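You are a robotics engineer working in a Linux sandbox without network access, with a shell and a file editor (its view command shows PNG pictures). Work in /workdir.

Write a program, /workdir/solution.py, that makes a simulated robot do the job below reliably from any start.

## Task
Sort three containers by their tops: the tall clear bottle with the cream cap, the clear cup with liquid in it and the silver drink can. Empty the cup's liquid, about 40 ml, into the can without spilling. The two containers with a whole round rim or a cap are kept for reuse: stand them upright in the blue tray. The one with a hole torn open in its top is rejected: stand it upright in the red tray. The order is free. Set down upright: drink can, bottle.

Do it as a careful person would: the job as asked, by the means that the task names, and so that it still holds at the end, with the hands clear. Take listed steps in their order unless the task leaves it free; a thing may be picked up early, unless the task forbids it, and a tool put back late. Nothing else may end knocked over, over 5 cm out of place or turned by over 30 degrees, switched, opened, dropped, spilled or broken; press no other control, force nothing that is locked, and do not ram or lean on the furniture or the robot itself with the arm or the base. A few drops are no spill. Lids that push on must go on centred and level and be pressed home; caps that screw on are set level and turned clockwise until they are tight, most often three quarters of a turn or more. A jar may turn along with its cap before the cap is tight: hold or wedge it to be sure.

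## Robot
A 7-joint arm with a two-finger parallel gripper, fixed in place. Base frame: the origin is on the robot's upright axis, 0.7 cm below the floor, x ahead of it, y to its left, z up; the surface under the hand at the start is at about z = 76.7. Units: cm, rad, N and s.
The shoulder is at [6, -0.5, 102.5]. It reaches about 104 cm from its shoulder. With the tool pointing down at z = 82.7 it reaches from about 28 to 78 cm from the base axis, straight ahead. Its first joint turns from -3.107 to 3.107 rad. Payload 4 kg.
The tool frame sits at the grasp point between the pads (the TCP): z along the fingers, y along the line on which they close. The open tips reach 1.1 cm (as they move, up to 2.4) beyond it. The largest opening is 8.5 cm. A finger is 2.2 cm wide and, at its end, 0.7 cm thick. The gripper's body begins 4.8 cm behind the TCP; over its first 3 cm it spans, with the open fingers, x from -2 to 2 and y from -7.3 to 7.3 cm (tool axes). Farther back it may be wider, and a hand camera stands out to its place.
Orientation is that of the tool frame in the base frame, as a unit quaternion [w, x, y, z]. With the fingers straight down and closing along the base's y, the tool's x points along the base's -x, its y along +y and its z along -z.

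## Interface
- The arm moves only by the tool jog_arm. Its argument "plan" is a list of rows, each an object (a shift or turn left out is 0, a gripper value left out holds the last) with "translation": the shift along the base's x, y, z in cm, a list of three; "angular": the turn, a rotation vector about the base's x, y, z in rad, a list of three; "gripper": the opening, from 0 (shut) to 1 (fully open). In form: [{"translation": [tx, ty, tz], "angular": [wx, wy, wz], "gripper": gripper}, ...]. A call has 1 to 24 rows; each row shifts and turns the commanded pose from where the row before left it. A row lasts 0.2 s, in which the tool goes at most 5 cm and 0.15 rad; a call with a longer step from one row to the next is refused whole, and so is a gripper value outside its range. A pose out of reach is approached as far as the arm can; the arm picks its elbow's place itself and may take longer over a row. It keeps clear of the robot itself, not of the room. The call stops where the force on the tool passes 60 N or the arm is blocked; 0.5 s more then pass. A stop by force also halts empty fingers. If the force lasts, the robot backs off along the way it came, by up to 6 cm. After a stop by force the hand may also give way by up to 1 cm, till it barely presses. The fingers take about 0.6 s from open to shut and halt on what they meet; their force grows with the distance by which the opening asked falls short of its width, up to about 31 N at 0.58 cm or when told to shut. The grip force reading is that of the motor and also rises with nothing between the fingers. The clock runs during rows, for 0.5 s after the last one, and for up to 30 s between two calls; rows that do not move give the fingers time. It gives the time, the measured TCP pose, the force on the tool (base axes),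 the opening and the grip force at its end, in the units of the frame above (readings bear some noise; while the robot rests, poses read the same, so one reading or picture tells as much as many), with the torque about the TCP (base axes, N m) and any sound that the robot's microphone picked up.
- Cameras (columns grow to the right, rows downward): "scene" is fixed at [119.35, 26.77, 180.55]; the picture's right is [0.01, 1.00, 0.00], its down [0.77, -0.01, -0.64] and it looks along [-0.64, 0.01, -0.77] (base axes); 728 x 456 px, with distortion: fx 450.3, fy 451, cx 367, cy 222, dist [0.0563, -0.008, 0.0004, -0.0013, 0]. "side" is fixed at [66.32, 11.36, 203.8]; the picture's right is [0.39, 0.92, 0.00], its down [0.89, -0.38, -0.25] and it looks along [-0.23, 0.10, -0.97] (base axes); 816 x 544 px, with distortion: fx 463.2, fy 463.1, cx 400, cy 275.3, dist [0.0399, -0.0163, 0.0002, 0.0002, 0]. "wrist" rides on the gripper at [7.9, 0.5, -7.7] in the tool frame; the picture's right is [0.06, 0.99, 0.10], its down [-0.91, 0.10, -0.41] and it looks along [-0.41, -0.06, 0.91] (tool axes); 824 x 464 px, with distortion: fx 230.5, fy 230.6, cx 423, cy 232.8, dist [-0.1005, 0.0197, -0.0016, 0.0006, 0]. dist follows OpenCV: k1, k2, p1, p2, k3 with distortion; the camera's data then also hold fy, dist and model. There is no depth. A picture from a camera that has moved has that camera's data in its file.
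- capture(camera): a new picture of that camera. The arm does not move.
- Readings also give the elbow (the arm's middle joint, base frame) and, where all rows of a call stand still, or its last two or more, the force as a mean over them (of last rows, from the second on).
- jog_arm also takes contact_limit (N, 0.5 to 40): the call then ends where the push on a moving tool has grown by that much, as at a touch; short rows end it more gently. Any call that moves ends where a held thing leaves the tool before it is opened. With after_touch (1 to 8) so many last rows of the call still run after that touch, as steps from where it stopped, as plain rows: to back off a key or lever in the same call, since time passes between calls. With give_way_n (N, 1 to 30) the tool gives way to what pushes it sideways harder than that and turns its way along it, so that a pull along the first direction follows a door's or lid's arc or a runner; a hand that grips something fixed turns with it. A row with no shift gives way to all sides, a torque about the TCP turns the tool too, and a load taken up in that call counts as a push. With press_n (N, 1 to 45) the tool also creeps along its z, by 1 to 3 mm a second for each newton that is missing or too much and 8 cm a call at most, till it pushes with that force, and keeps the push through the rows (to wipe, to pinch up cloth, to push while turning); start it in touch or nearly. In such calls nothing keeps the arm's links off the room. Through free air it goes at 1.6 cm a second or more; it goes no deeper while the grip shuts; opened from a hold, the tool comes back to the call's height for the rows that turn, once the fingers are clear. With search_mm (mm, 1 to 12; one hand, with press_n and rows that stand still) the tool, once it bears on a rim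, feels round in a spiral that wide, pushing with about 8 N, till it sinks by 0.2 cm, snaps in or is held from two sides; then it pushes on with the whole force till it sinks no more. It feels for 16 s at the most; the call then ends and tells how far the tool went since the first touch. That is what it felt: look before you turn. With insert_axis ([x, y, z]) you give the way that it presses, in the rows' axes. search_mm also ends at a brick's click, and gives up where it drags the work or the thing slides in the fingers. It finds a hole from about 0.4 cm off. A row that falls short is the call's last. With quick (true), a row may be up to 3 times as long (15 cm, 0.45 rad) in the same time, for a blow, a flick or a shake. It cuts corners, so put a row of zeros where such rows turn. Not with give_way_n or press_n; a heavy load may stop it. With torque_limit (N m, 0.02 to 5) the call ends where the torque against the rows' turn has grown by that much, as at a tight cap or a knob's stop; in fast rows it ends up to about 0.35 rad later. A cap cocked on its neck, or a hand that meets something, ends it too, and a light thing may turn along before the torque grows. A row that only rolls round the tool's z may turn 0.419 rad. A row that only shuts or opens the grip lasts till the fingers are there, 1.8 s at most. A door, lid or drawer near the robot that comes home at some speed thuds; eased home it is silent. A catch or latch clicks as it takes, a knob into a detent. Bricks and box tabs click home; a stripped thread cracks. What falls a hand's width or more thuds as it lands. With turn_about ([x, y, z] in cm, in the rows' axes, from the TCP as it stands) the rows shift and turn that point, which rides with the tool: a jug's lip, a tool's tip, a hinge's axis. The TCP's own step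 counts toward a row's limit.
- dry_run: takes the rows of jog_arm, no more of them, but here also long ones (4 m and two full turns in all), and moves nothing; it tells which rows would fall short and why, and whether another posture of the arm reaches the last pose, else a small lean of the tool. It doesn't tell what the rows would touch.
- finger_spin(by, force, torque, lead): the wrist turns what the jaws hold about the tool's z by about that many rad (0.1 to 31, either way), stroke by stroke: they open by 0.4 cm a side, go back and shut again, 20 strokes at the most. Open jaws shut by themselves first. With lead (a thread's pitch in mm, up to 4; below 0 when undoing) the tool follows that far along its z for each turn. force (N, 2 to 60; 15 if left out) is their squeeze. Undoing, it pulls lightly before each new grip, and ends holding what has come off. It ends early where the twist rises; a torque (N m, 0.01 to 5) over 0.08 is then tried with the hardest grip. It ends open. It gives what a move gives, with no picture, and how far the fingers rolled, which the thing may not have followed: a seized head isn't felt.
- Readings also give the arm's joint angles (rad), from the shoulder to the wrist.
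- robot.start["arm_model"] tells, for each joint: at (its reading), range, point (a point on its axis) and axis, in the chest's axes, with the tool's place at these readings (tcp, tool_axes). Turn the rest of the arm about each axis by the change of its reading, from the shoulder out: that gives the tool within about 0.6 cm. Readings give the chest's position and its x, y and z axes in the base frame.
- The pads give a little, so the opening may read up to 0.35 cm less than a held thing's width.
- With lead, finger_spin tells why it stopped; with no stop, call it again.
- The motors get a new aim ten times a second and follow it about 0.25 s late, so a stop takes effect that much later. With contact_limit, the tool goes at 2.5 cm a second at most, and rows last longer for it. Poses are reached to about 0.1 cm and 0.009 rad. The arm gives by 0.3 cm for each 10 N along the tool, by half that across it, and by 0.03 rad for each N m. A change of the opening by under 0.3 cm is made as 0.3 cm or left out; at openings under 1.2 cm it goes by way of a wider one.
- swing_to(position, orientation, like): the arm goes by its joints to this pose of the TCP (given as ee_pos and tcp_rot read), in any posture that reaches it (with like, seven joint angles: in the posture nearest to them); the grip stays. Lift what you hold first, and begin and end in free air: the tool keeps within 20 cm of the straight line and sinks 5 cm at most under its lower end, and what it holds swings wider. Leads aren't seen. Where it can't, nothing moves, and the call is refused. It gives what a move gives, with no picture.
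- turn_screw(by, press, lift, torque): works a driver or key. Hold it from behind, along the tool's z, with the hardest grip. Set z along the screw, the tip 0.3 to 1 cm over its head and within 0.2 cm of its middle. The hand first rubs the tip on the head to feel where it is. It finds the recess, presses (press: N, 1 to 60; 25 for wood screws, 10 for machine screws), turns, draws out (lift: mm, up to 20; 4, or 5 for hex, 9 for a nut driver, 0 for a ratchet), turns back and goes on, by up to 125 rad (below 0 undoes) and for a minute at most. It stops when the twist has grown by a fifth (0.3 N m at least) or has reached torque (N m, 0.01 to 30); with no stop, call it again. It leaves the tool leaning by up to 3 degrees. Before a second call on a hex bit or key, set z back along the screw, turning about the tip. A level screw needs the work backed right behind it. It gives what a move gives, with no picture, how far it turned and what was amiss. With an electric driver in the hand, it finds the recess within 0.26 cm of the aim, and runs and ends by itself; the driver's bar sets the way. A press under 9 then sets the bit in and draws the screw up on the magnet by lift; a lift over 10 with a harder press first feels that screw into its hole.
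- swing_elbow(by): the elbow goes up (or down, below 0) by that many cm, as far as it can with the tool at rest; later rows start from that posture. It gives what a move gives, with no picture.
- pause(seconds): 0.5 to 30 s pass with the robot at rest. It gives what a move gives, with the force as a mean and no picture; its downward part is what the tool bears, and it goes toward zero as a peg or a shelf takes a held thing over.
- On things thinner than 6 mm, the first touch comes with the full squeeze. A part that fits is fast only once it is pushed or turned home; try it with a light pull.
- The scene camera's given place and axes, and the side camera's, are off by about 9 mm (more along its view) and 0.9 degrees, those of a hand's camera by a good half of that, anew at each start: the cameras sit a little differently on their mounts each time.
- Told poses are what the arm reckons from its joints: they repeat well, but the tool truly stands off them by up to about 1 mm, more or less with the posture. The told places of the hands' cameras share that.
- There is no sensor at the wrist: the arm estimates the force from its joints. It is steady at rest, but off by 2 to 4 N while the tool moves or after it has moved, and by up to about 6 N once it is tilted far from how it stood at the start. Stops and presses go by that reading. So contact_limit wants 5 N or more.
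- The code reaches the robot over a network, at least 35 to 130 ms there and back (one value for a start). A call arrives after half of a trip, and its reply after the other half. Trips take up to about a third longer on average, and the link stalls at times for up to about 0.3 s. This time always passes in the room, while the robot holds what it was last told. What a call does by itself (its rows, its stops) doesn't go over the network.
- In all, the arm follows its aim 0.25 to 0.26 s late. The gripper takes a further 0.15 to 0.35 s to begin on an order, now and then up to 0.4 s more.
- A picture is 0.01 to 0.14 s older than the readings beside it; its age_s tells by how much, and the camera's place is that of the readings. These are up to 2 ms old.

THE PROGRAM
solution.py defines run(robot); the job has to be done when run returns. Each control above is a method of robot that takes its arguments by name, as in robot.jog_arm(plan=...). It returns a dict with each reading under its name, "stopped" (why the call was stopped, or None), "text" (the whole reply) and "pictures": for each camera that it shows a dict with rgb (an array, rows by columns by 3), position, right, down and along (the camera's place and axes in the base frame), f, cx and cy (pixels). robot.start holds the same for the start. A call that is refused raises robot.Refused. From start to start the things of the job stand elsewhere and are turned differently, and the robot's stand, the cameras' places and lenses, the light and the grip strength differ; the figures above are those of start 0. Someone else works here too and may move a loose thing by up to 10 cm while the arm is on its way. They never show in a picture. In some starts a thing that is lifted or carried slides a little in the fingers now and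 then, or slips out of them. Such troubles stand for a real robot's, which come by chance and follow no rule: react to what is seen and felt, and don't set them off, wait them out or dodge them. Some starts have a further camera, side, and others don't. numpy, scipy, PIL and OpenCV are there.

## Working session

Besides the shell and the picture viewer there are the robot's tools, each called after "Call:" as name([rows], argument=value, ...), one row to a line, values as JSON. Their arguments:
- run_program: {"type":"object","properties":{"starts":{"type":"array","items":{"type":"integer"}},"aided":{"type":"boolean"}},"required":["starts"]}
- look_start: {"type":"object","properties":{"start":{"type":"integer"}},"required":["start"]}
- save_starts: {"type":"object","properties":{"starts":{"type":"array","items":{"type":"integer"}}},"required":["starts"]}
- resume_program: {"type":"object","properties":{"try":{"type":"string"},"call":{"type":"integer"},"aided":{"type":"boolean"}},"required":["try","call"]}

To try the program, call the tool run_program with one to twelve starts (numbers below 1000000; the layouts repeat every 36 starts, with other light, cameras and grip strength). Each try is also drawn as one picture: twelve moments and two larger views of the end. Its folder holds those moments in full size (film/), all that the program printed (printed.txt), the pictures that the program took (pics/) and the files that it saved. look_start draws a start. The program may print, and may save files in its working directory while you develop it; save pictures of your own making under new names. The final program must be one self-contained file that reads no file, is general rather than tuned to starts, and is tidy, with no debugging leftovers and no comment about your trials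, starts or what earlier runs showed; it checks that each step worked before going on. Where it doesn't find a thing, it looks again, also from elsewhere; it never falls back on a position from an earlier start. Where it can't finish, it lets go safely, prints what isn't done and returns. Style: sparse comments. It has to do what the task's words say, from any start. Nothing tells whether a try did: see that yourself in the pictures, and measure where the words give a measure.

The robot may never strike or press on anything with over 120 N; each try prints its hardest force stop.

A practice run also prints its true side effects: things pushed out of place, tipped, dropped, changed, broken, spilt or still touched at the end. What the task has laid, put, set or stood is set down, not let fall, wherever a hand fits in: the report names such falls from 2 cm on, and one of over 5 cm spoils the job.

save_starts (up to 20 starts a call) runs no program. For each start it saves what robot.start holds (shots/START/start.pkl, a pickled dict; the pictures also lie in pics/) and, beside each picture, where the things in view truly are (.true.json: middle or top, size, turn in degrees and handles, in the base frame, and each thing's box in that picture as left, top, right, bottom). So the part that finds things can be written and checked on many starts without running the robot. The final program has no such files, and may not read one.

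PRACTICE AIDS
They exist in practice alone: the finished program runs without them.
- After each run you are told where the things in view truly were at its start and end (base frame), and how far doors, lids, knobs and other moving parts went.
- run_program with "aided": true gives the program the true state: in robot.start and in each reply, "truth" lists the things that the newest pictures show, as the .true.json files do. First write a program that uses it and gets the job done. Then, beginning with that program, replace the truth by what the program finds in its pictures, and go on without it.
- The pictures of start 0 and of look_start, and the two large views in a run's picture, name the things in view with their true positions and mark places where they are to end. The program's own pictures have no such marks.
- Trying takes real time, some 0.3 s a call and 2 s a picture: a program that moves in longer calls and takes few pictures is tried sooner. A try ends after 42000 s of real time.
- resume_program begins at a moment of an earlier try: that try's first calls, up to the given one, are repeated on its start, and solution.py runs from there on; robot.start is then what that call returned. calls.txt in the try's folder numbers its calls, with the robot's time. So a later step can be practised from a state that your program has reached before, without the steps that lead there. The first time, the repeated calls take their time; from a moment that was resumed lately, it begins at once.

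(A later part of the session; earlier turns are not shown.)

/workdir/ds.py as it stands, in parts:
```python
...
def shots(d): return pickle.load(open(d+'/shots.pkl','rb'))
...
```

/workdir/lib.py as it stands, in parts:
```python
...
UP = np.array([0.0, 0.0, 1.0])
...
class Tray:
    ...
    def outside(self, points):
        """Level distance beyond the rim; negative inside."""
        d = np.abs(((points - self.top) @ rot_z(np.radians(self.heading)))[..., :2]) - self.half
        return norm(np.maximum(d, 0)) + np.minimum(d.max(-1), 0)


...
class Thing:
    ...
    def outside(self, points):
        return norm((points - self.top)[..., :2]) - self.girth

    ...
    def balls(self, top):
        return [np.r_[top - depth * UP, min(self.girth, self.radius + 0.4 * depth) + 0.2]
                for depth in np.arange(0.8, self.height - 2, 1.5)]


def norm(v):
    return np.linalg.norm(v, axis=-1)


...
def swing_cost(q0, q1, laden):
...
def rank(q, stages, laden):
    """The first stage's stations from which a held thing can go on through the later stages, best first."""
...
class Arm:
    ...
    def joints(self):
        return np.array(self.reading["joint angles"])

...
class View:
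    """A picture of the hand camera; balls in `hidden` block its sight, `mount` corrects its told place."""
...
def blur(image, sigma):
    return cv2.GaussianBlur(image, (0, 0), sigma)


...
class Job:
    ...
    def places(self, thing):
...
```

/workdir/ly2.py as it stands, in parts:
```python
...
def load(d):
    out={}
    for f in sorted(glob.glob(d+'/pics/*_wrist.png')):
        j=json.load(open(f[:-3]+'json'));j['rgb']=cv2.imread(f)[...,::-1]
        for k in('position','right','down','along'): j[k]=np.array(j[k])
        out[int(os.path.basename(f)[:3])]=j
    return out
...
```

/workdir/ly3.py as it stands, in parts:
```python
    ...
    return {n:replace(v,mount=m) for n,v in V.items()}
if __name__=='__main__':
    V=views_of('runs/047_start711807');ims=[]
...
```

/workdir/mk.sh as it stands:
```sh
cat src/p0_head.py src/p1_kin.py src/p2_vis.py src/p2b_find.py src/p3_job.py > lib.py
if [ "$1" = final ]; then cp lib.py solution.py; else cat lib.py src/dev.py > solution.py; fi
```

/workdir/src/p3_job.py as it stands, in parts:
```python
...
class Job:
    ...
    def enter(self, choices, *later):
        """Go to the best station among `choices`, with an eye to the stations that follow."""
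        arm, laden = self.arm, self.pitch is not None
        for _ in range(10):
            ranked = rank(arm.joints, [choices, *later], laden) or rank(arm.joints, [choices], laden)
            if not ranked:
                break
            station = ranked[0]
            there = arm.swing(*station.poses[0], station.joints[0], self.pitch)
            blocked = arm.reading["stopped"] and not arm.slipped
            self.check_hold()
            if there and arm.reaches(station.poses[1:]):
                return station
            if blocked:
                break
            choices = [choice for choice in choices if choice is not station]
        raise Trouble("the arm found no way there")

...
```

View /workdir/stop.png

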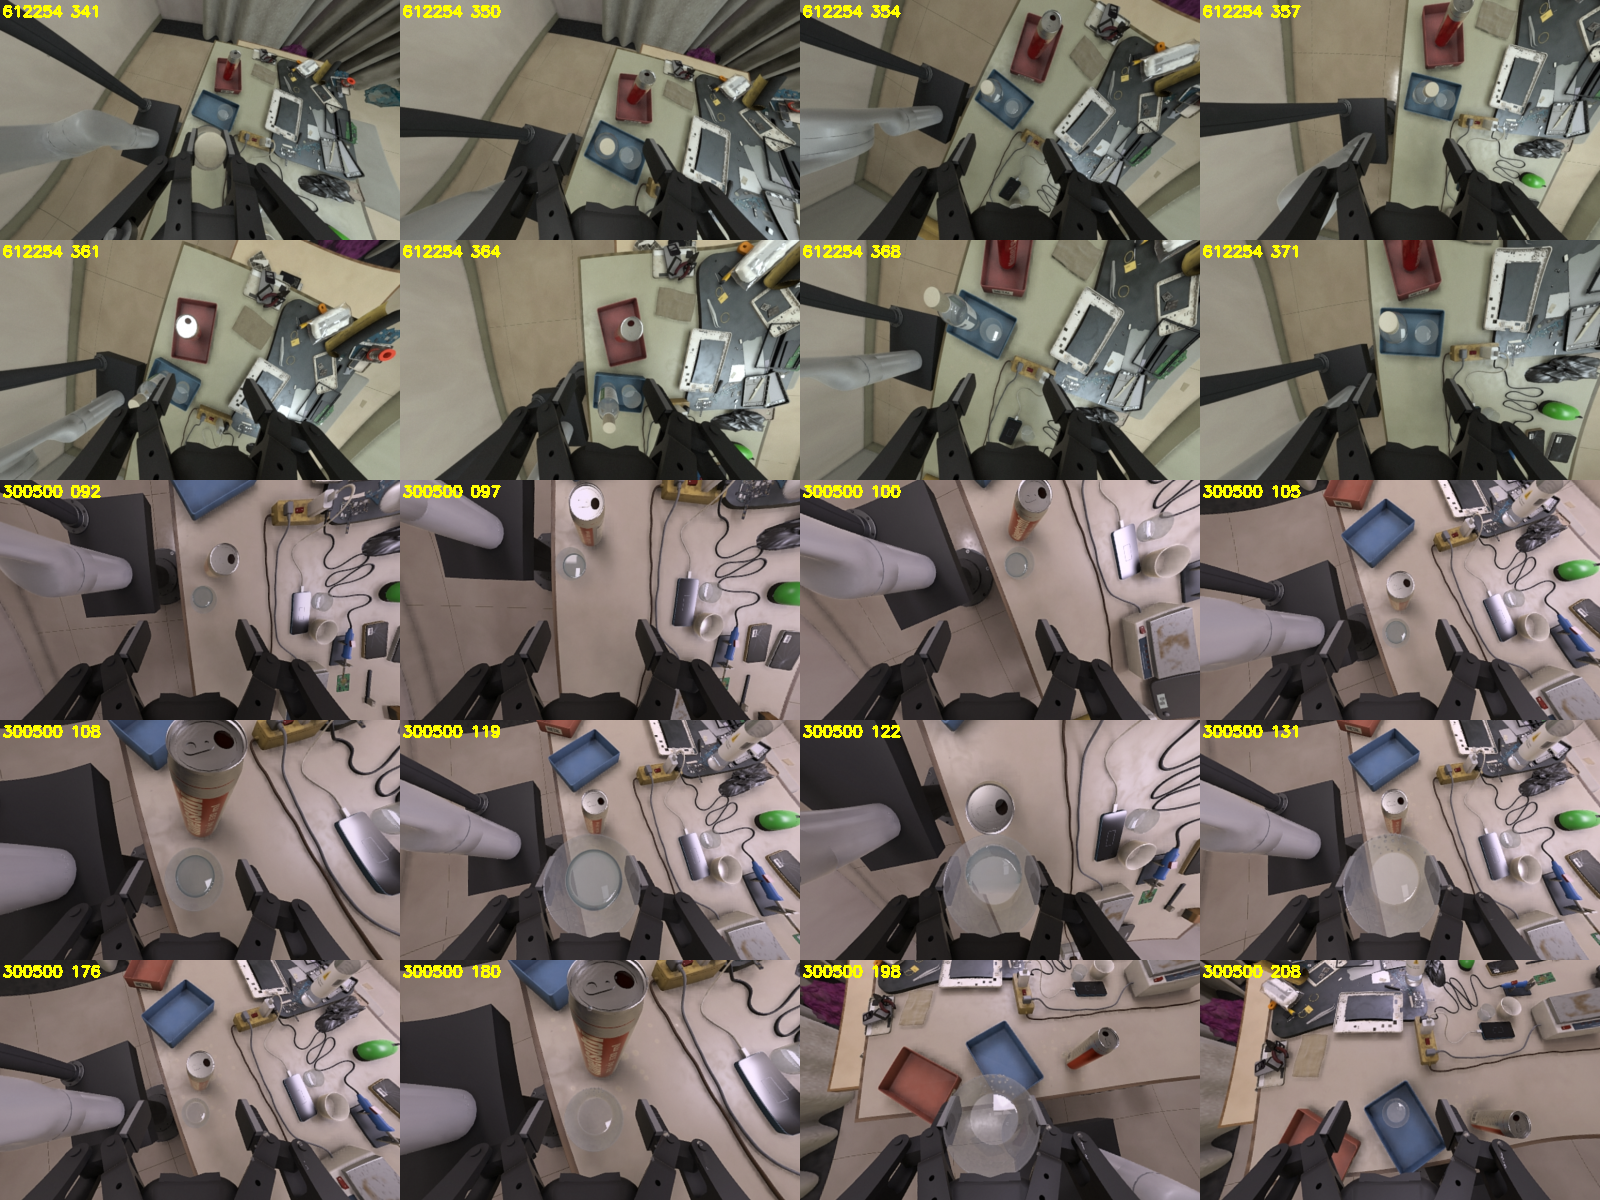

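View /workdir/patch.png

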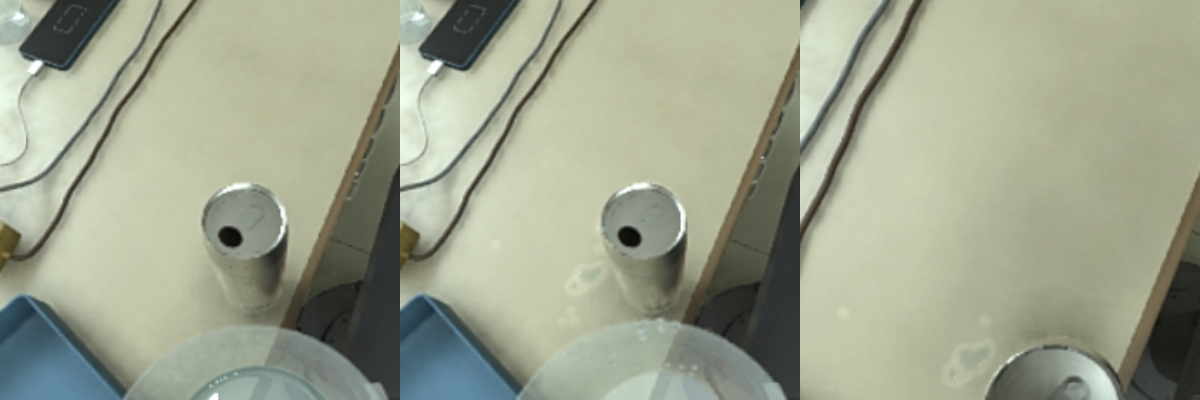

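```bash
cd /workdir && sh mk.sh && sed -n "$(grep -n '^def find_tray' lib.py | cut -d: -f1),+62p" lib.py
```

```text
def find_tray(tray, views, middle, reach):
    """The tray as it stands within `reach` of `middle`, or None."""
    cell = 0.5
    points = grid(middle, reach + 16, cell)
    tints = [blur(np.log(view.rgb + np.float32(6)) @ np.float32(tray.colour), 1) for view in views]
    total = count = 0
    for view, tint in zip(views, tints):
        pixels = view.project(points)
        seen = sample(view.clear, pixels)
        total, count = total + seen * np.minimum(sample(tint, pixels), 0.6), count + seen
    seen, mean = np.minimum(count, 1), total / np.maximum(count, 1)
    away = norm(points - middle) / reach
    near = (away <= 1) * (1 - 0.1 * away)
    fits = []
    for heading in range(0, 180, 6):
        beyond = replace(tray, top=np.zeros(3), heading=heading).outside(grid(0, 16, cell))
        zones = beyond < -0.3, (beyond > 0.5) & (beyond < 3.5)
        areas = [np.maximum(spread(seen, zone), 1) for zone in zones]
        inner, outer = (spread(mean, zone) / area for zone, area in zip(zones, areas))
        score = near * (inner - outer) / np.sqrt(1 / areas[0] + 1 / areas[1])
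        at = peak(score)
        if inner[at] > 0.1 and inner[at] - outer[at] > 0.2 and areas[0][at] > 0.5 * zones[0].sum():
            fits.append((score[at], heading, points[at], (inner[at] + outer[at]) / 2))
    if not fits:
        return None

    _, heading, top, divide = max(fits)
    eyes, rays = [], []
    for view, tint in zip(views, tints):
        mask = cv2.morphologyEx(np.uint8(tint > divide), cv2.MORPH_OPEN, np.ones((3, 3)))
        outline = np.argwhere(cv2.morphologyEx(mask, cv2.MORPH_GRADIENT, np.ones((3, 3))) * view.clear)
        if len(outline):
            rays += [ray for ray in view.rays(outline[:, ::-1]) if ray[2] < -0.3]
            eyes += [view.p] * (len(rays) - len(eyes))
    eyes, rays = np.reshape(eyes, (-1, 3)), np.reshape(rays, (-1, 3))

    def placed(x):
        return replace(tray, top=x[:3], heading=x[3], half=x[4:])

    def off_outline(x):
        return np.min([placed(x).outside(on_level(eyes, rays, x[2] - down)) + 0.1 * down
                       for down in np.linspace(0, tray.height, 4)], 0)

    x = first = np.r_[top, heading, tray.half]
    slack = np.array([3, 3, 1.5, 10, 0.3, 0.3] if len(views) > 2 else [3, 3, 0.01, 10, 0.01, 0.01])
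    for limit in (2.0, 0.6):
        close = np.abs(off_outline(x)) < limit
        eyes, rays = eyes[close], rays[close]
        x = least_squares(lambda x: np.r_[soften(off_outline(x), limit / 4), (x - first) / slack], x).x
    return placed(x) if len(rays) > 100 else None


def ring_map(view, points, radius):
    """For each point of a grid, how well edges follow a level ring around it, and how much of that is in sight."""
    cell = norm(points[0, 1] - points[0, 0])
    patch, seen = view.colours(points, 0.4 * cell)
    grain = seen * grain_of(blur(patch, 0.8))
    x, y, _ = np.moveaxis(grid(0, radius + 3 * cell, cell), -1, 0)
    ring = np.exp(-((np.hypot(x, y) - radius) / cell) ** 2)
    ring, twice = ring / ring.sum(), 2 * np.arctan2(y, x)
    return spread(grain.real, ring * np.cos(twice)) + spread(grain.imag, ring * np.sin(twice)), spread(seen, ring)
```

Call:
run_program(starts=[300500,612254], aided=true)

```text
start 300500: the program ran to its end; ended at 699 s after 393 calls; force stops 0; side effects: none; picture: runs/083_start300500/film.png
truly, at the start (base frame, cm): alcohol dipping cup middle [32.0, -8.7, 78.4], turned 6.0 degrees; empty drink can middle [35.9, -0.7, 82.7], turned 92.0 degrees; blue sorting tray middle [36.7, 22.9, 77.4], turned 117.0 degrees; red sorting tray middle [32.5, 48.6, 77.4], turned -31.0 degrees; alcohol bottle middle [88.2, 14.1, 85.0], turned -154.0 degrees
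truly, at the end (base frame, cm): alcohol dipping cup middle [40.8, 25.1, 78.8], turned -81.0 degrees; empty drink can middle [32.6, 48.7, 83.1], turned 179.0 degrees; blue sorting tray middle [36.7, 22.9, 77.4], turned 117.0 degrees; red sorting tray middle [32.5, 48.6, 77.4], turned -31.0 degrees; alcohol bottle middle [32.6, 20.8, 84.2], turned -86.0 degrees; bottle cap middle [32.6, 20.8, 92.4], turned -86.0 degrees; grey heating plate plug middle [56.7, 13.0, 78.6], turned 2.0 degrees; power strip switch middle [60.8, 13.1, 78.3], turned to -11.0 degrees (shut -11.0, open 11.0); grey USB plug middle [64.5, 13.2, 82.7], turned 2.0 degrees; white phone charger middle [64.5, 13.2, 79.7], turned 2.0 degrees; yellow power strip middle [62.3, 13.2, 76.8], turned 2.0 degrees; white charging lead middle [63.7, 4.4, 79.6]; black iron plug middle [68.1, 13.3, 78.6], turned 2.0 degrees
truly, parts that move: heating plate switch turns from -11 (shut) to 11 (open) degrees: -11 at the start, -11 to -11 on the way, -11 at the end; power strip switch turns from -11 (shut) to 11 (open) degrees: -11 at the start, -11 to -11 on the way, -11 at the end; pliers handle turns from 0 (shut) to 32 (open) degrees: 0 at the start, 0 to 0 on the way, 0 at the end; tweezer leaf turns from 0 (shut) to 4 (open) degrees: -0 at the start, -0 to -0 on the way, -0 at the end; soldering iron switch turns from -11 (shut) to 11 (open) degrees: -11 at the start, -11 to -11 on the way, -11 at the end; parts scale tare button slides from 0 (shut) to 2 (open) mm: -0 at the start, -0 to -0 on the way, -0 at the end
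Trouble: the arm found no way there.

start 612254: the program ran to its end; ended at 748 s after 422 calls; force stops 0; side effects: none; picture: runs/083_start612254/film.png
truly, at the start (base frame, cm): alcohol dipping cup middle [34.5, -13.5, 79.9], turned 73.0 degrees; empty drink can middle [36.3, 7.8, 84.2], turned 103.0 degrees; blue sorting tray middle [37.8, 21.2, 78.9], turned -103.0 degrees; red sorting tray middle [41.6, 43.7, 78.9], turned 5.0 degrees; alcohol bottle middle [85.5, 8.7, 86.5], turned -162.0 degrees
truly, at the end (base frame, cm): alcohol dipping cup middle [42.4, 20.3, 80.3], turned 142.0 degrees; empty drink can middle [41.6, 43.6, 84.6], turned 178.0 degrees; blue sorting tray middle [37.8, 21.3, 78.9], turned -103.0 degrees; red sorting tray middle [41.6, 43.7, 78.9], turned 5.0 degrees; alcohol bottle middle [34.2, 22.4, 85.7], turned -113.0 degrees; bottle cap middle [34.2, 22.4, 93.9], turned -113.0 degrees; grey heating plate plug middle [54.2, 11.7, 80.0], turned -6.0 degrees; grey USB plug middle [62.0, 10.9, 84.1], turned -6.0 degrees; power strip switch middle [58.3, 11.2, 79.8], turned to -11.0 degrees (shut -11.0, open 11.0); white phone charger middle [62.0, 10.9, 81.1], turned -6.0 degrees; white charging lead middle [60.0, 2.3, 81.0]; yellow power strip middle [59.8, 11.1, 78.3], turned -6.0 degrees; black iron plug middle [65.5, 10.5, 80.0], turned -6.0 degrees; grey heating plate cord middle [51.9, -14.6, 77.6]; white charging plug middle [59.8, -11.0, 77.3], turned 81.0 degrees
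truly, parts that move: power strip switch turns from -11 (shut) to 11 (open) degrees: -11 at the start, -11 to -11 on the way, -11 at the end; heating plate switch turns from -11 (shut) to 11 (open) degrees: -11 at the start, -11 to -11 on the way, -11 at the end; pliers handle turns from 0 (shut) to 32 (open) degrees: -0 at the start, -0 to -0 on the way, -0 at the end; tweezer leaf turns from 0 (shut) to 4 (open) degrees: -0 at the start, -0 to -0 on the way, -0 at the end; soldering iron switch turns from -11 (shut) to 11 (open) degrees: -11 at the start, -11 to -11 on the way, -11 at the end; parts scale tare button slides from 0 (shut) to 2 (open) mm: -0 at the start, -0 to -0 on the way, -0 at the end
Trouble: the bottle slipped out of the fingers.
Trouble: the arm found no way there.
Trouble: the arm found no way there.
Trouble: the bottle slipped out of the fingers.
Not done: the bottle does not stand in the blue tray.
```

```bash
cd /workdir && cp final_v81.py solution.py; awk '/capture pour/{f=1} f{print; n++} n>16{exit}' runs/083_start300500/log.txt | cut -c1-230; grep -c "DRY\|REFUSED" runs/083_start300500/log.txt; grep "find_tray" runs/083_start612254/log.txt | cut -c1-140 | tail -9
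```

```text
105 capture pour cup [33.3, -13.8, 100.1] tilt 0 yaw 12.0 rel [-0.0, -0.4, -0.9]
   # find_seat ['cup[31.98, -8.75, 81.45]'] -> [-0.41, -0.07, 2.12]
   # best_place [] -> [0.41, [-0.65, -0.43, 2.12]]
106 swing_to 257.4 [52.59, 1.85, 101.05] F [1.3, 1.2, -1.6] g 6.91 22.0 q [-0.44, 0.34, -0.02, 1.84, -0.86, 1.07, 1.96]  
107 swing_to 260.9 [58.57, 26.09, 101.01] F [1.6, 1.0, -1.4] g 6.91 21.9 q [0.52, 0.32, 0.24, 1.88, -0.95, 0.39, 1.16]  
   # REFUSED swing_to it found no way there; nothing moved
110 jog_arm 264.4 [46.25, 39.86, 101.09] F [0.4, -0.7, -1.8] g 6.91 22.6 q [1.86, 0.57, 1.26, 1.89, -0.5, 0.41, -0.13]  
   # REFUSED swing_to it found no way there; nothing moved
   # DRY would fall short: row 3, 4, 5, 6, 7, 8, 9, 10, 11, 12, 13, 14, 15 (row 3: the arm would meet the robot's body; short by 1.0 cm and 0.017 rad; another posture of the arm reaches the last pose)
   # REFUSED swing_to it found no way there; nothing moved
   # DRY would fall short: row 3, 4, 5, 6, 7, 8, 9, 10, 11, 12, 13, 14, 15 (row 3: the arm would meet the robot's body; short by 1.0 cm and 0.017 rad; another posture of the arm reaches the last pose)
   # REFUSED swing_to it found no way there; nothing moved
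   # DRY would fall short: row 3, 4, 5, 6, 7, 8, 9, 10, 11, 12, 13 (row 3: the arm would meet the robot's body; short by 1.1 cm and 0.017 rad; another posture of the arm reaches the last pose)
   # REFUSED swing_to it found no way there; nothing moved
   # DRY would fall short: row 3, 4, 5, 6, 7, 8, 9, 10, 11, 12, 13 (row 3: the arm would meet the robot's body; short by 1.1 cm and 0.017 rad; another posture of the arm reaches the last pose)
   # REFUSED swing_to it found no way there; nothing moved
   # DRY would fall short: row 3, 4, 5, 6, 7, 8, 9, 10, 11, 12, 13 (row 3: the arm would meet the robot's body; short by 1.1 cm and 0.017 rad; another posture of the arm reaches the last pose)
25
   # find_tray ['red tray[41.54, 43.62, 80.74] h95'] -> red tray[41.53, 43.62, 80.79] h95
   # find_tray ['blue tray[37.79, 21.25, 80.84] h167'] -> blue tray[37.68, 21.24, 80.84] h167
   # find_tray ['red tray[41.53, 43.62, 80.79] h95'] -> red tray[41.38, 43.59, 80.79] h96
   # find_tray ['blue tray[37.68, 21.24, 80.84] h167'] -> blue tray[37.74, 21.2, 80.84] h167
   # find_tray ['blue tray[37.74, 21.2, 80.84] h167'] -> blue tray[37.73, 21.24, 80.84] h167
   # find_tray ['red tray[41.38, 43.59, 80.79] h96'] -> red tray[41.54, 43.64, 80.79] h95
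   # find_tray ['blue tray[37.73, 21.24, 80.84] h167'] -> blue tray[40.55, 21.87, 80.84] h104
   # find_tray ['red tray[41.54, 43.64, 80.79] h95'] -> red tray[41.55, 43.64, 80.79] h95
   # find_tray ['blue tray[40.55, 21.87, 80.84] h104'] -> blue tray[41.87, 23.41, 80.84] h78
```

```bash
cd /workdir && cmp solution.py final_v81.py; cat > trayfit.py <<'E'
import pickle,glob,sys,numpy as np,cv2
from lib import *
S=pickle.load(open('runs/083_start612254/shots.pkl','rb'))
print([(k,s['tag']) for k,s in enumerate(S)][37:48])
ks=[k for k,s in enumerate(S) if s['tag']=='inspect cup'][2:4]
class R: start=dict(ee_pos=[0,0,0],tcp_rot=[1,0,0,0])
J=Job(R);J.cup.top=np.array([42.4,20.3,83.3]);J.bottle.top=np.array([33.3,22.2,95.3])
st=[b for t in(J.cup,J.bottle) for b in t.balls(t.top)]
out=[]
for k in ks:
    v=View(S[k]['pic'],S[k]['hidden']+st,S[k]['mount'])
    t=blur(np.log(v.rgb+np.float32(6))@np.float32(J.trays[0].colour),1)
    g=cv2.applyColorMap(np.uint8(np.clip((t+.2)/.8,0,1)*255),cv2.COLORMAP_JET);g[v.clear==0]//=3
    out.append(np.hstack([v.rgb[...,::-1],g]))
im=np.vstack(out);cv2.imwrite('stop.png',cv2.resize(im,None,fx=1300/im.shape[1],fy=1300/im.shape[1],interpolation=cv2.INTER_AREA))
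E
python3 trayfit.py; grep "find_tray.*blue" runs/083_start612254/log.txt | cut -c14-120 | sed -n 3,9p; grep "# enter" runs/083_start300500/log.txt | sed -n 17,24p | cut -c1-130; ls runs/*/shots.pkl | wc -l
```

```text
[(37, 'inspect bottle'), (38, 'inspect bottle'), (39, 'inspect can'), (40, 'inspect can'), (41, 'inspect cup'), (42, 'inspect cup'), (43, 'approach bottle'), (44, 'approach bottle'), (45, 'approach bottle'), (46, 'approach bottle'), (47, 'approach bottle')]
y ['blue tray[37.79, 21.25, 80.84] h167'] -> blue tray[37.68, 21.24, 80.84] h167
y ['blue tray[37.68, 21.24, 80.84] h167'] -> blue tray[37.74, 21.2, 80.84] h167
y ['blue tray[37.74, 21.2, 80.84] h167'] -> blue tray[37.73, 21.24, 80.84] h167
y ['blue tray[37.73, 21.24, 80.84] h167'] -> blue tray[40.55, 21.87, 80.84] h104
y ['blue tray[40.55, 21.87, 80.84] h104'] -> blue tray[41.87, 23.41, 80.84] h78
   # enter [] -> station turn 119 pitch 70 cost 0.40 q[-0.69, 0.34, 0.0, 1.69, -0.26, 1.37, 2.41]
   # enter [] -> station turn 89 pitch 48 cost 0.72 q[-1.45, 0.26, -0.6, 2.01, -0.49, 1.34, 2.31]
   # enter [] -> station turn 84 pitch 48 cost 1.39 q[-1.08, 0.37, -0.15, 1.81, -0.47, 1.51, 2.46]
   # enter [] -> station turn 79 pitch 48 cost 0.72 q[-1.41, 0.18, -0.45, 2.1, 2.55, -1.3, -0.83]
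   # enter [] -> station turn 89 pitch 48 cost 0.72 q[-1.45, 0.26, -0.6, 2.01, -0.49, 1.34, 2.31]
   # enter [] -> station turn -39 pitch 48 cost 1.59 q[1.69, 0.1, 0.0, 2.18, -2.35, -1.18, 0.94]
   # enter [] -> station turn -80 pitch 58 cost 0.40 q[0.53, 0.04, 0.0, 1.84, 0.52, 1.5, -2.05]
   # enter [] -> station turn -50 pitch 58 cost 0.25 q[1.75, 0.29, 0.0, 1.53, 0.57, 1.35, -1.69]
110
```

View /workdir/stop.png

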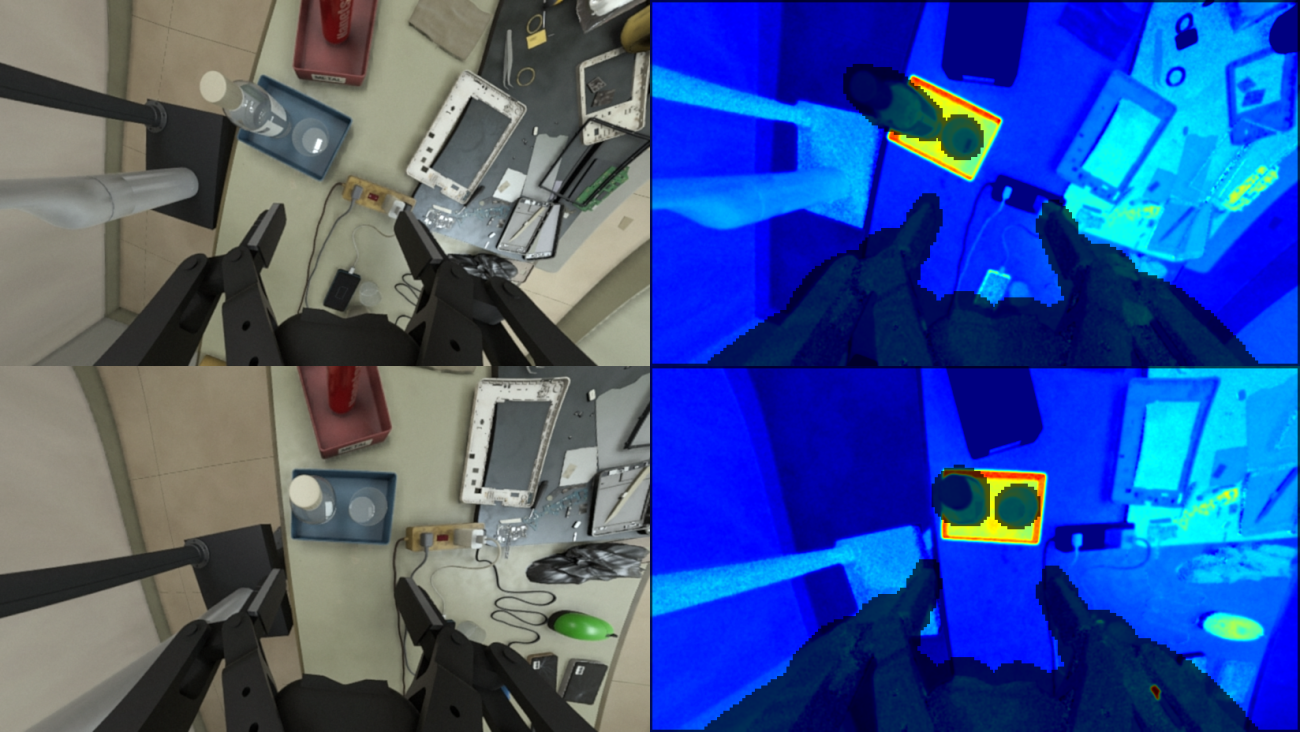

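```bash
cd /workdir && python3 - <<'E'
import glob
p=[f for f in glob.glob('src/p2*.py') if 'def find_tray' in open(f).read()][0];s=open(p).read()
a='''        if inner[at] > 0.1 and inner[at] - outer[at] > 0.2 and areas[0][at] > 0.5 * zones[0].sum():
            fits.append((score[at], heading, points[at], (inner[at] + outer[at]) / 2))
    if not fits:
        return None

    _, heading, top, divide = max(fits)
    eyes, rays = [], []
    for view, tint in zip(views, tints):
        mask = cv2.morphologyEx(np.uint8(tint > divide), cv2.MORPH_OPEN, np.ones((3, 3)))
'''
b='''        fits.append((score[at], heading, points[at], inner[at], outer[at], areas[0][at] / zones[0].sum()))
    _, heading, top, inner, outer, in_sight = max(fits)
    if inner < 0.1 or inner - outer < 0.2 or in_sight < 0.4:
        return None

    eyes, rays = [], []
    for view, tint in zip(views, tints):
        mask = cv2.morphologyEx(np.uint8(tint > (inner + outer) / 2), cv2.MORPH_OPEN, np.ones((3, 3)))
'''
assert s.count(a)==1;open(p,'w').write(s.replace(a,b))
E
sh mk.sh final; cp final_v81.py solution.py
cat > trayev.py <<'E'
import os;os.environ['OMP_NUM_THREADS']='1';os.environ['OPENBLAS_NUM_THREADS']='1'
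import pickle,glob,numpy as np,cv2,multiprocessing as mp,final_v81 as old
from lib import *
cv2.setNumThreads(1)
N={'alcohol dipping cup':0,'empty drink can':1,'alcohol bottle':2,'blue sorting tray':3,'red sorting tray':4}
class R: start=dict(ee_pos=[0,0,0],tcp_rot=[1,0,0,0])
def one(f):
    try:S=pickle.load(open(f,'rb'))
    except Exception: return []
    J=Job(R);T={};res=[];sv=[]
    for k,s in enumerate(S):
        for t in s.get('truth') or []:
            if t['name'] in N:T[N[t['name']]]=t
        tag=s['tag']
        if 'mount' not in s or 3 not in T or 4 not in T: continue
        jobs=[]
        if tag.startswith('place '): jobs=[('place',[s],int('can' in tag),tag.split()[1])]
        elif tag.startswith('inspect ') and S[k-1]['tag']==tag and any(x['tag'].startswith('stand') for x in S[:k]) and 'tray' not in tag: jobs=[('check',S[k-1:k+1],int('can' in tag),None)]
        elif tag=='approach cup' and not sv: sv=[x for x in S[1:15] if 'mount' in x];jobs=[('survey',sv,i,None) for i in(0,1)]
        for kind,ss,i,held in jobs:
            tray=J.trays[i];tt=T[3+i];tray.top=np.array(tt['centre'])+2*UP;tray.heading=tt['yaw']+90
            if kind=='check' and tray.outside(np.array(T.get(['cup','can','bottle'].index(tag.split()[1]),tt)['centre']))>0: continue
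            st=[b for j,th in enumerate(J.things) if j in T and th.name!=held and kind!='survey' for b in th.balls(np.array(T[j]['centre'])+(3.05,7.3,9.3)[j]*UP)]
            V=[View(x['pic'],x['hidden']+st,s['mount']) for x in ss]
            e=[]
            for fn in(old.find_tray,find_tray):
                r=fn(tray,V,*((np.r_[30,0,tray.top[2]],80) if kind=='survey' else (tray.top,12)))
                e.append(-1 if r is None else max(norm(r.ends-x).min() for x in tray.ends))
            res.append((kind,f[5:-10],k,tag,*np.round(e,2)))
    return res
if __name__=='__main__':
    F=[f for f in sorted(glob.glob('runs/*/shots.pkl')) if f[5:8]>='040']
    with mp.Pool(os.cpu_count()) as p: Rs=sum(p.map(one,F,1),[])
    for kind in('survey','place','check'):
        E=np.array([r[4:] for r in Rs if r[0]==kind]);print(kind,len(E),'none old/new',(E<0).sum(0),'>1cm',(E>1).sum(0))
    for r in [r for r in Rs if r[4]!=r[5] or r[5]>1 or r[5]<0][:30]:print(*r)
E
timeout 570 python3 trayev.py
```

```text
survey 100 none old/new [0 0] >1cm [0 0]
place 154 none old/new [31 32] >1cm [1 0]
check 21 none old/new [1 1] >1cm [1 0]
place 042_start738496 24 place bottle -1 -1
place 048_start23 52 place bottle -1 -1
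place 049_start23 66 place bottle -1 -1
place 049_start29 52 place bottle -1 -1
place 050_start13 38 place bottle -1 -1
place 050_start6 51 place bottle -1 -1
place 050_start6 72 place bottle -1 -1
place 050_start6 101 place bottle -1 -1
place 050_start6 120 place bottle -1 -1
place 051_start1 42 place bottle -1 -1
place 051_start13 34 place bottle -1 -1
place 051_start13 53 place bottle 0.11 0.15
place 051_start13 101 place bottle -1 -1
place 051_start25 54 place bottle -1 -1
place 051_start28 57 place bottle -1 -1
place 051_start28 60 place bottle -1 -1
check 051_start28 67 inspect bottle -1 -1
place 053_start10 58 place bottle -1 -1
place 053_start10 78 place bottle -1 -1
place 053_start10 98 place bottle -1 -1
place 054_start10 28 place bottle -1 -1
place 054_start10 37 place bottle -1 -1
place 054_start11 28 place bottle -1 -1
place 054_start13 28 place bottle -1 -1
place 054_start13 31 place bottle -1 -1
place 054_start22 28 place bottle -1 -1
place 054_start22 37 place bottle -1 -1
place 054_start32 28 place bottle -1 -1
place 055_start13 28 place bottle -1 -1
place 055_start13 37 place bottle -1 -1
```

```bash
cd /workdir && sed -i "s/if f\[5:8\]>='040'/if f[5:8]<'040'/; s/r\[4\]!=r\[5\] or r\[5\]>1 or r\[5\]<0\]\[:30\]/abs(r[4]-r[5])>.2 or r[5]>1][:8]/" trayev.py && timeout 500 python3 trayev.py; cat > rk.py <<'E'
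from lib import *
class R: start=dict(ee_pos=[0,0,0],tcp_rot=[1,0,0,0])
J=Job(R);J.bench=75.4;J.can.top=np.array([35.9,-.7,90]);J.cup.top=np.array([32,-8.7,81.45]);J.bottle.top=np.array([88.2,14.1,94.3])
b,r=J.trays;b.top=np.array([36.7,22.9,79.4]);b.heading=27;r.top=np.array([32.5,48.6,79.4]);r.heading=59
J.held=J.cup;J.pitch=48;J.seat=np.array([-.41,-.07,2.12]);q=np.array([-1.08,0.37,-0.15,1.81,-0.47,1.51,2.46])
P=J.places(J.cup);print(len(P),sorted({(round(s.poses[-1][0][0]/4),round(s.heading)) for s in P}))
for s in rank(q,[P],True)[:6]:print(s.poses[-1][0].round(),round(s.heading),round(s.cost,2),swing_cost(q,s.joints[0],True).round(2),s.joints[0].round(2))
E
python3 rk.py
```

```text
survey 94 none old/new [0 0] >1cm [0 0]
place 143 none old/new [0 0] >1cm [0 0]
check 158 none old/new [4 4] >1cm [0 0]
check 020_start9 52 inspect cup -1.0 0.16
check 022_start29 62 inspect can 0.26 -1.0
58 [(8, -62), (8, -52), (8, -42), (8, -32), (8, -22), (8, 98), (8, 108), (10, -14), (10, -4), (10, 66), (10, 76), (10, 116), (10, 126), (10, 136)]
[41. 25. 80.] -4 1.57 2.24 [ 1.69  0.11  0.    2.18 -2.35 -1.17  0.93]
[41. 25. 80.] -4 1.67 2.2 [ 1.28  0.12 -0.45  2.18 -2.32 -1.22  0.89]
[41. 25. 80.] -4 1.67 2.37 [ 2.1   0.12  0.45  2.18 -2.38 -1.13  0.98]
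[33. 21. 80.] -22 1.82 2.38 [ 1.58  0.29 -0.3   1.95 -2.52 -1.48  0.63]
[33. 21. 80.] -22 1.89 2.46 [ 1.46  0.3  -0.45  1.95 -2.5  -1.51  0.59]
[33. 21. 80.] -32 2.27 2.38 [ 1.6   0.38 -0.15  1.79 -2.57 -1.53  0.64]
```

```bash
cd /workdir && python3 - <<'E'
p='src/p3_job.py';s=open(p).read()
def rep(a,b):
    global s
    assert s.count(a)==1,a
    s=s.replace(a,b)
rep('''        for _ in range(10):
            ranked = rank(''','''        for alike in np.linspace(0, 2.7, 10):
            ranked = rank(''')
rep('''            choices = [choice for choice in choices if choice is not station]
''','''            choices = [choice for choice in choices if norm(choice.joints[0] - station.joints[0]) > alike]
''')
open(p,'w').write(s)
E
sh mk.sh final; cp solution.py final_v84.py; rm -rf src_bak84; cp -r src src_bak84; awk 'length>120' solution.py; sh mk.sh
```

```text
(no output)
```

Call:
run_program(starts=[300500,612254], aided=true)

```text
start 300500: the program ran to its end; ended at 694 s after 389 calls; force stops 0; side effects: none; picture: runs/084_start300500/film.png
truly, at the start (base frame, cm): alcohol dipping cup middle [32.0, -8.7, 78.4], turned 6.0 degrees; empty drink can middle [35.9, -0.7, 82.7], turned 92.0 degrees; blue sorting tray middle [36.7, 22.9, 77.4], turned 117.0 degrees; red sorting tray middle [32.5, 48.6, 77.4], turned -31.0 degrees; alcohol bottle middle [88.2, 14.1, 85.0], turned -154.0 degrees
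truly, at the end (base frame, cm): alcohol dipping cup middle [40.9, 25.0, 78.8], turned -81.0 degrees; empty drink can middle [32.6, 48.8, 83.1], turned 179.0 degrees; blue sorting tray middle [36.7, 22.9, 77.4], turned 117.0 degrees; red sorting tray middle [32.5, 48.6, 77.4], turned -31.0 degrees; alcohol bottle middle [32.6, 20.7, 84.2], turned -86.0 degrees; bottle cap middle [32.6, 20.7, 92.4], turned -86.0 degrees; grey heating plate plug middle [56.7, 13.0, 78.6], turned 2.0 degrees; power strip switch middle [60.8, 13.1, 78.3], turned to -11.0 degrees (shut -11.0, open 11.0); grey USB plug middle [64.5, 13.2, 82.7], turned 2.0 degrees; white phone charger middle [64.5, 13.2, 79.7], turned 2.0 degrees; yellow power strip middle [62.3, 13.2, 76.8], turned 2.0 degrees; white charging lead middle [63.7, 4.4, 79.6]; black iron plug middle [68.1, 13.3, 78.6], turned 2.0 degrees
truly, parts that move: heating plate switch turns from -11 (shut) to 11 (open) degrees: -11 at the start, -11 to -11 on the way, -11 at the end; power strip switch turns from -11 (shut) to 11 (open) degrees: -11 at the start, -11 to -11 on the way, -11 at the end; pliers handle turns from 0 (shut) to 32 (open) degrees: 0 at the start, 0 to 0 on the way, 0 at the end; tweezer leaf turns from 0 (shut) to 4 (open) degrees: -0 at the start, -0 to -0 on the way, -0 at the end; soldering iron switch turns from -11 (shut) to 11 (open) degrees: -11 at the start, -11 to -11 on the way, -11 at the end; parts scale tare button slides from 0 (shut) to 2 (open) mm: -0 at the start, -0 to -0 on the way, -0 at the end
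Trouble: the arm found no way there.

start 612254: the program ran to its end; ended at 602 s after 332 calls; force stops 0; side effects: none; picture: runs/084_start612254/film.png
truly, at the start (base frame, cm): alcohol dipping cup middle [34.5, -13.5, 79.9], turned 73.0 degrees; empty drink can middle [36.3, 7.8, 84.2], turned 103.0 degrees; blue sorting tray middle [37.8, 21.2, 78.9], turned -103.0 degrees; red sorting tray middle [41.6, 43.7, 78.9], turned 5.0 degrees; alcohol bottle middle [85.5, 8.7, 86.5], turned -162.0 degrees
truly, at the end (base frame, cm): alcohol dipping cup middle [42.4, 20.2, 80.3], turned 139.0 degrees; empty drink can middle [41.5, 43.7, 84.6], turned 179.0 degrees; blue sorting tray middle [37.8, 21.2, 78.9], turned -103.0 degrees; red sorting tray middle [41.6, 43.7, 78.9], turned 5.0 degrees; alcohol bottle middle [33.1, 22.4, 85.7], turned -99.0 degrees; bottle cap middle [33.1, 22.4, 93.9], turned -99.0 degrees; grey heating plate plug middle [54.2, 11.7, 80.0], turned -6.0 degrees; grey USB plug middle [62.0, 10.9, 84.1], turned -6.0 degrees; power strip switch middle [58.3, 11.2, 79.8], turned to -11.0 degrees (shut -11.0, open 11.0); white phone charger middle [62.0, 10.9, 81.1], turned -6.0 degrees; white charging lead middle [60.0, 2.3, 81.0]; yellow power strip middle [59.8, 11.1, 78.3], turned -6.0 degrees; black iron plug middle [65.5, 10.5, 80.0], turned -6.0 degrees; grey heating plate cord middle [51.9, -14.6, 77.6]; white charging plug middle [59.8, -11.0, 77.3], turned 81.0 degrees
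truly, parts that move: power strip switch turns from -11 (shut) to 11 (open) degrees: -11 at the start, -11 to -11 on the way, -11 at the end; heating plate switch turns from -11 (shut) to 11 (open) degrees: -11 at the start, -11 to -11 on the way, -11 at the end; pliers handle turns from 0 (shut) to 32 (open) degrees: -0 at the start, -0 to -0 on the way, -0 at the end; tweezer leaf turns from 0 (shut) to 4 (open) degrees: -0 at the start, -0 to -0 on the way, -0 at the end; soldering iron switch turns from -11 (shut) to 11 (open) degrees: -11 at the start, -11 to -11 on the way, -11 at the end; parts scale tare button slides from 0 (shut) to 2 (open) mm: -0 at the start, -0 to -0 on the way, -0 at the end
```

```bash
cd /workdir && cp final_v84.py solution.py; awk '/capture pour/{f=1} /capture stand/{exit} f{print}' runs/084_start300500/log.txt | cut -c1-150; grep "find_tray.*blue" runs/084_start612254/log.txt | cut -c14-120 | tail -2
```

```text
105 capture pour cup [33.2, -13.8, 100.1] tilt 1 yaw 12.0 rel [-0.1, -0.4, -0.9]
   # find_seat ['cup[32.03, -8.81, 81.46]'] -> [-0.43, -0.08, 2.08]
   # best_place [] -> [0.43, [-0.79, -0.44, 2.08]]
106 swing_to 255.1 [52.53, 1.8, 101.04] F [-1.2, 1.2, -0.9] g 6.91 22.8 q [-0.44, 0.34, -0.02, 1.84, -0.86, 1.07, 1.95]  
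107 swing_to 258.5 [58.61, 25.97, 101.02] F [1.6, 1.6, -1.0] g 6.91 22.1 q [0.52, 0.32, 0.24, 1.88, -0.97, 0.4, 1.18]  
   # REFUSED swing_to it found no way there; nothing moved
110 jog_arm 262.0 [46.24, 39.66, 101.07] F [0.7, 0.3, -2.1] g 6.91 22.2 q [1.86, 0.56, 1.24, 1.9, -0.47, 0.39, -0.15]  
   # REFUSED swing_to it found no way there; nothing moved
   # DRY would fall short: row 3, 4, 5, 6, 7, 8, 9, 10, 11, 12, 13, 14, 15 (row 3: the arm would meet the robot's body; short by 1.1 cm and 0.017 rad;
   # REFUSED swing_to it found no way there; nothing moved
   # DRY would fall short: row 3, 4, 5, 6, 7, 8, 9, 10, 11, 12, 13, 14, 15 (row 3: the arm would meet the robot's body; short by 1.1 cm and 0.017 rad;
   # REFUSED swing_to it found no way there; nothing moved
   # DRY would fall short: row 3, 4, 5, 6, 7, 8, 9, 10, 11, 12 (row 3: the arm would meet the robot's body; short by 2.9 cm and 0.07 rad; another post
   # REFUSED swing_to it found no way there; nothing moved
   # DRY would fall short: row 3, 4, 5, 6, 7, 8, 9, 10, 11, 12 (row 3: the arm would meet the robot's body; short by 2.9 cm and 0.07 rad; another post
   # REFUSED swing_to it found no way there; nothing moved
   # DRY would fall short: row 3, 4, 5, 6, 7, 8, 9, 10, 11, 12 (row 3: the arm would meet the robot's body; short by 2.9 cm and 0.07 rad; another post
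   # REFUSED swing_to it found no way there; nothing moved
   # DRY would fall short: row 2, 3, 4, 5, 6, 7, 8, 9 (row 2: the arm would meet the robot's body; short by 0.8 cm and 0.0 rad; another posture of the
   # REFUSED swing_to it found no way there; nothing moved
   # DRY would fall short: row 6, 7, 8, 9, 10, 11, 12, 13, 14, 15, 16, 17, 18 (row 6: the arm would meet the robot's body; short by 0.8 cm and 0.017 r
   # REFUSED swing_to it found no way there; nothing moved
   # DRY would fall short: row 2, 3, 4, 5, 6, 7, 8, 9, 10, 11, 12 (row 2: the arm would meet the robot's body; short by 0.6 cm and 0.035 rad; another 
   # TROUBLE Traceback (most recent call last):
  File "solution.py", line 1255, in attempt
    step(*args)
    ~~~~^^^^^^^
  File "solution.py", line 1247, in sort
    self.place(thing)
    ~~~~~~~~~~^^^^^^^
  File "solution.py", line 1160, in place
    station = self.enter(self.places(thing))
  File "solution.py", line 1326, in w
    r=fn(*a,**k)
  File "solution.py", line 892, in enter
    raise Trouble("the arm found no way there")
<run_path>.Trouble: the arm found no way there

127 jog_arm 264.9 [46.26, 39.65, 101.08] F [1.0, 0.2, -2.1] g 6.91 22.8 q [1.86, 0.56, 1.24, 1.9, -0.47, 0.39, -0.15]  
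   # REFUSED swing_to it found no way there; nothing moved
130 jog_arm 271.7 [44.96, 5.28, 101.06] F [0.8, 0.5, -2.7] g 6.91 23.0 q [0.96, 0.07, 1.42, 2.27, -1.06, 0.9, 1.93]  
131 jog_arm 276.1 [32.15, -8.44, 101.0] F [2.6, 2.0, -1.1] g 6.91 22.4 q [-0.01, 0.32, 1.28, 2.13, -0.75, 1.61, 2.68]  
   # enter [] -> station turn 79 pitch 48 cost 0.71 q[-1.41, 0.18, -0.45, 2.1, 2.55, -1.3, -0.83]
133 jog_arm 283.7 [32.15, -8.38, 84.34] F [0.9, 1.5, -0.4] g 6.91 21.8 q [-0.66, 0.62, 0.51, 2.32, -0.98, 1.12, 3.06]  
134 jog_arm 287.8 [32.14, -8.38, 79.38] F [0.6, 1.5, 1.1] g 6.91 22.4 q [-0.99, 0.74, 0.05, 2.32, -0.99, 0.81, 3.06] STOP stopped in row 17: the force
   # touch_down [] -> -0.0
135 jog_arm 289.2 [32.14, -8.38, 79.38] F [0.8, 1.6, 0.8] g 7.61 0.0 q [-0.99, 0.74, 0.05, 2.32, -0.99, 0.81, 3.06]  
136 jog_arm 290.8 [32.14, -8.38, 79.38] F [0.7, 1.5, 0.9] g 8.52 0.1 q [-0.99, 0.74, 0.05, 2.32, -0.99, 0.81, 3.06]  
137 jog_arm 294.8 [32.14, -8.42, 102.28] F [2.1, 2.4, -1.9] g 8.52 0.1 q [-1.03, 0.14, -0.0, 2.07, -0.63, 1.39, 2.36]  
138 jog_arm 296.0 [32.14, -8.43, 102.29] F [1.9, 2.1, -1.5] g 8.52 0.1 q [-1.03, 0.14, -0.0, 2.07, -0.63, 1.39, 2.36]  
139 jog_arm 297.4 [32.1, -8.43, 105.32] F [0.4, 1.8, -2.0] g 8.52 0.1 q [-1.03, 0.1, 0.0, 2.01, -0.62, 1.48, 2.3]  
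140 swing_to 299.9 [32.18, -8.37, 101.05] F [0.4, 1.7, -0.8] g 8.52 0.0 q [-1.42, 0.28, -0.56, 1.99, -0.48, 1.34, 2.31]  
   # enter [] -> station turn 89 pitch 48 cost 0.72 q[-1.45, 0.26, -0.6, 2.01, -0.49, 1.34, 2.3]
143 capture approach cup cup [31.9, -8.7, 78.4] tilt 0 yaw -5.0 rel [-0.3, -0.3, -22.6]
   # best_place [] -> [0.62, [32.03, -8.81, 81.46]]
   # spot_thing ['cup[32.03, -8.81, 81.46]'] -> [31.93, -8.75, 81.46]
144 jog_arm 308.5 [32.1, -8.3, 84.95] F [0.9, 2.2, -0.3] g 8.52 0.0 q [-1.33, 0.66, -0.5, 2.19, -0.44, 0.81, 2.48]  
146 capture approach cup
   # best_place [] -> [0.63, [32.05, -8.87, 81.46]]
   # spot_thing ['cup[31.93, -8.75, 81.46]'] -> [31.94, -8.77, 81.46]
147 jog_arm 313.1 [32.03, -8.33, 79.37] F [1.3, 1.7, -2.0] g 8.52 0.1 q [-1.31, 0.82, -0.48, 2.21, -0.42, 0.65, 2.54]  
148 jog_arm 314.7 [32.03, -8.32, 79.37] F [1.2, 1.6, -2.0] g 7.39 0.1 q [-1.31, 0.82, -0.48, 2.21, -0.42, 0.65, 2.54]  
149 jog_arm 316.3 [32.03, -8.31, 79.38] F [1.2, 2.3, 1.0] g 6.77 19.4 q [-1.31, 0.82, -0.48, 2.2, -0.42, 0.65, 2.54]  
   # clasp [] -> True
150 jog_arm 318.1 [32.03, -8.33, 81.34] F [-0.1, 2.6, -3.5] g 6.77 18.3 q [-1.32, 0.76, -0.49, 2.2, -0.42, 0.7, 2.52]  
151 jog_arm 321.7 [32.03, -8.3, 101.05] F [-0.6, 2.1, -1.8] g 6.77 18.3 q [-1.44, 0.28, -0.58, 2.0, -0.48, 1.34, 2.31]  
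152 swing_to 324.8 [48.83, 2.71, 101.08] F [-0.2, 0.9, -1.2] g 6.77 19.0 q [-0.56, 0.22, -0.15, 2.02, -0.89, 0.94, 1.91]  
153 swing_to 326.8 [53.53, 11.8, 101.01] F [0.6, 0.4, -1.7] g 6.77 18.8 q [-0.08, 0.2, 0.0, 2.06, -1.04, 0.62, 1.65]  
154 swing_to 329.4 [55.6, 24.11, 101.01] F [0.0, 0.5, -2.0] g 6.77 19.0 q [0.45, 0.24, 0.12, 2.0, -0.83, 0.27, 0.99]  
   # REFUSED swing_to it found no way there; nothing moved
157 jog_arm 334.4 [45.35, 37.61, 100.99] F [1.3, -1.9, -0.2] g 6.77 18.9 q [1.72, 0.38, 0.93, 1.94, 0.29, 0.36, -0.87]  
   # REFUSED swing_to it found no way there; nothing moved
160 jog_arm 340.0 [23.33, 26.39, 101.04] F [0.6, -0.9, -0.3] g 6.77 19.4 q [1.79, 0.09, 0.11, 2.18, 0.78, 1.17, -2.18]  
   # enter [] -> station turn -39 pitch 48 cost 1.61 q[1.69, 0.1, 0.0, 2.18, -2.35, -1.18, 0.94]
163 capture place cup cup [22.9, 26.4, 100.1] tilt 0 yaw -81.0 rel [-0.5, 0.0, -0.9]
   # find_tray ['blue tray[36.75, 22.94, 79.28] h27'] -> blue tray[36.72, 23.0, 79.28] h27
164 jog_arm 345.0 [41.29, 25.01, 101.0] F [0.4, -0.2, -1.4] g 6.77 18.7 q [1.37, 0.14, 0.35, 2.12, 0.94, 0.76, -1.78]  
165 jog_arm 352.4 [41.3, 24.97, 84.62] F [0.2, -1.1, 0.4] g 6.77 19.3 q [1.44, 0.6, 0.51, 2.34, 1.76, 0.38, -2.84]  
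166 jog_arm 356.4 [41.35, 25.01, 79.79] F [0.8, 0.2, -0.5] g 6.77 18.8 q [1.1, 0.72, 0.05, 2.34, 1.93, 0.67, -3.05] STOP stopped in row 17: the force 
   # touch_down [] -> 0.16
167 jog_arm 357.8 [41.35, 25.01, 79.79] F [1.0, 0.4, -1.1] g 7.51 0.1 q [1.1, 0.72, 0.05, 2.34, 1.93, 0.67, -3.05]  
168 jog_arm 359.2 [41.35, 25.01, 79.79] F [1.0, 0.2, -1.1] g 8.52 0.0 q [1.1, 0.72, 0.05, 2.34, 1.93, 0.67, -3.05]  
169 jog_arm 363.2 [41.31, 24.95, 102.34] F [-0.7, -1.1, -0.6] g 8.52 0.1 q [1.08, 0.12, 0.02, 2.09, 0.96, 0.83, -1.78]  
y ['blue tray[37.75, 21.21, 80.89] h167'] -> blue tray[37.74, 21.23, 80.89] h167
y ['blue tray[37.74, 21.23, 80.89] h167'] -> blue tray[37.78, 21.23, 80.89] h167
```

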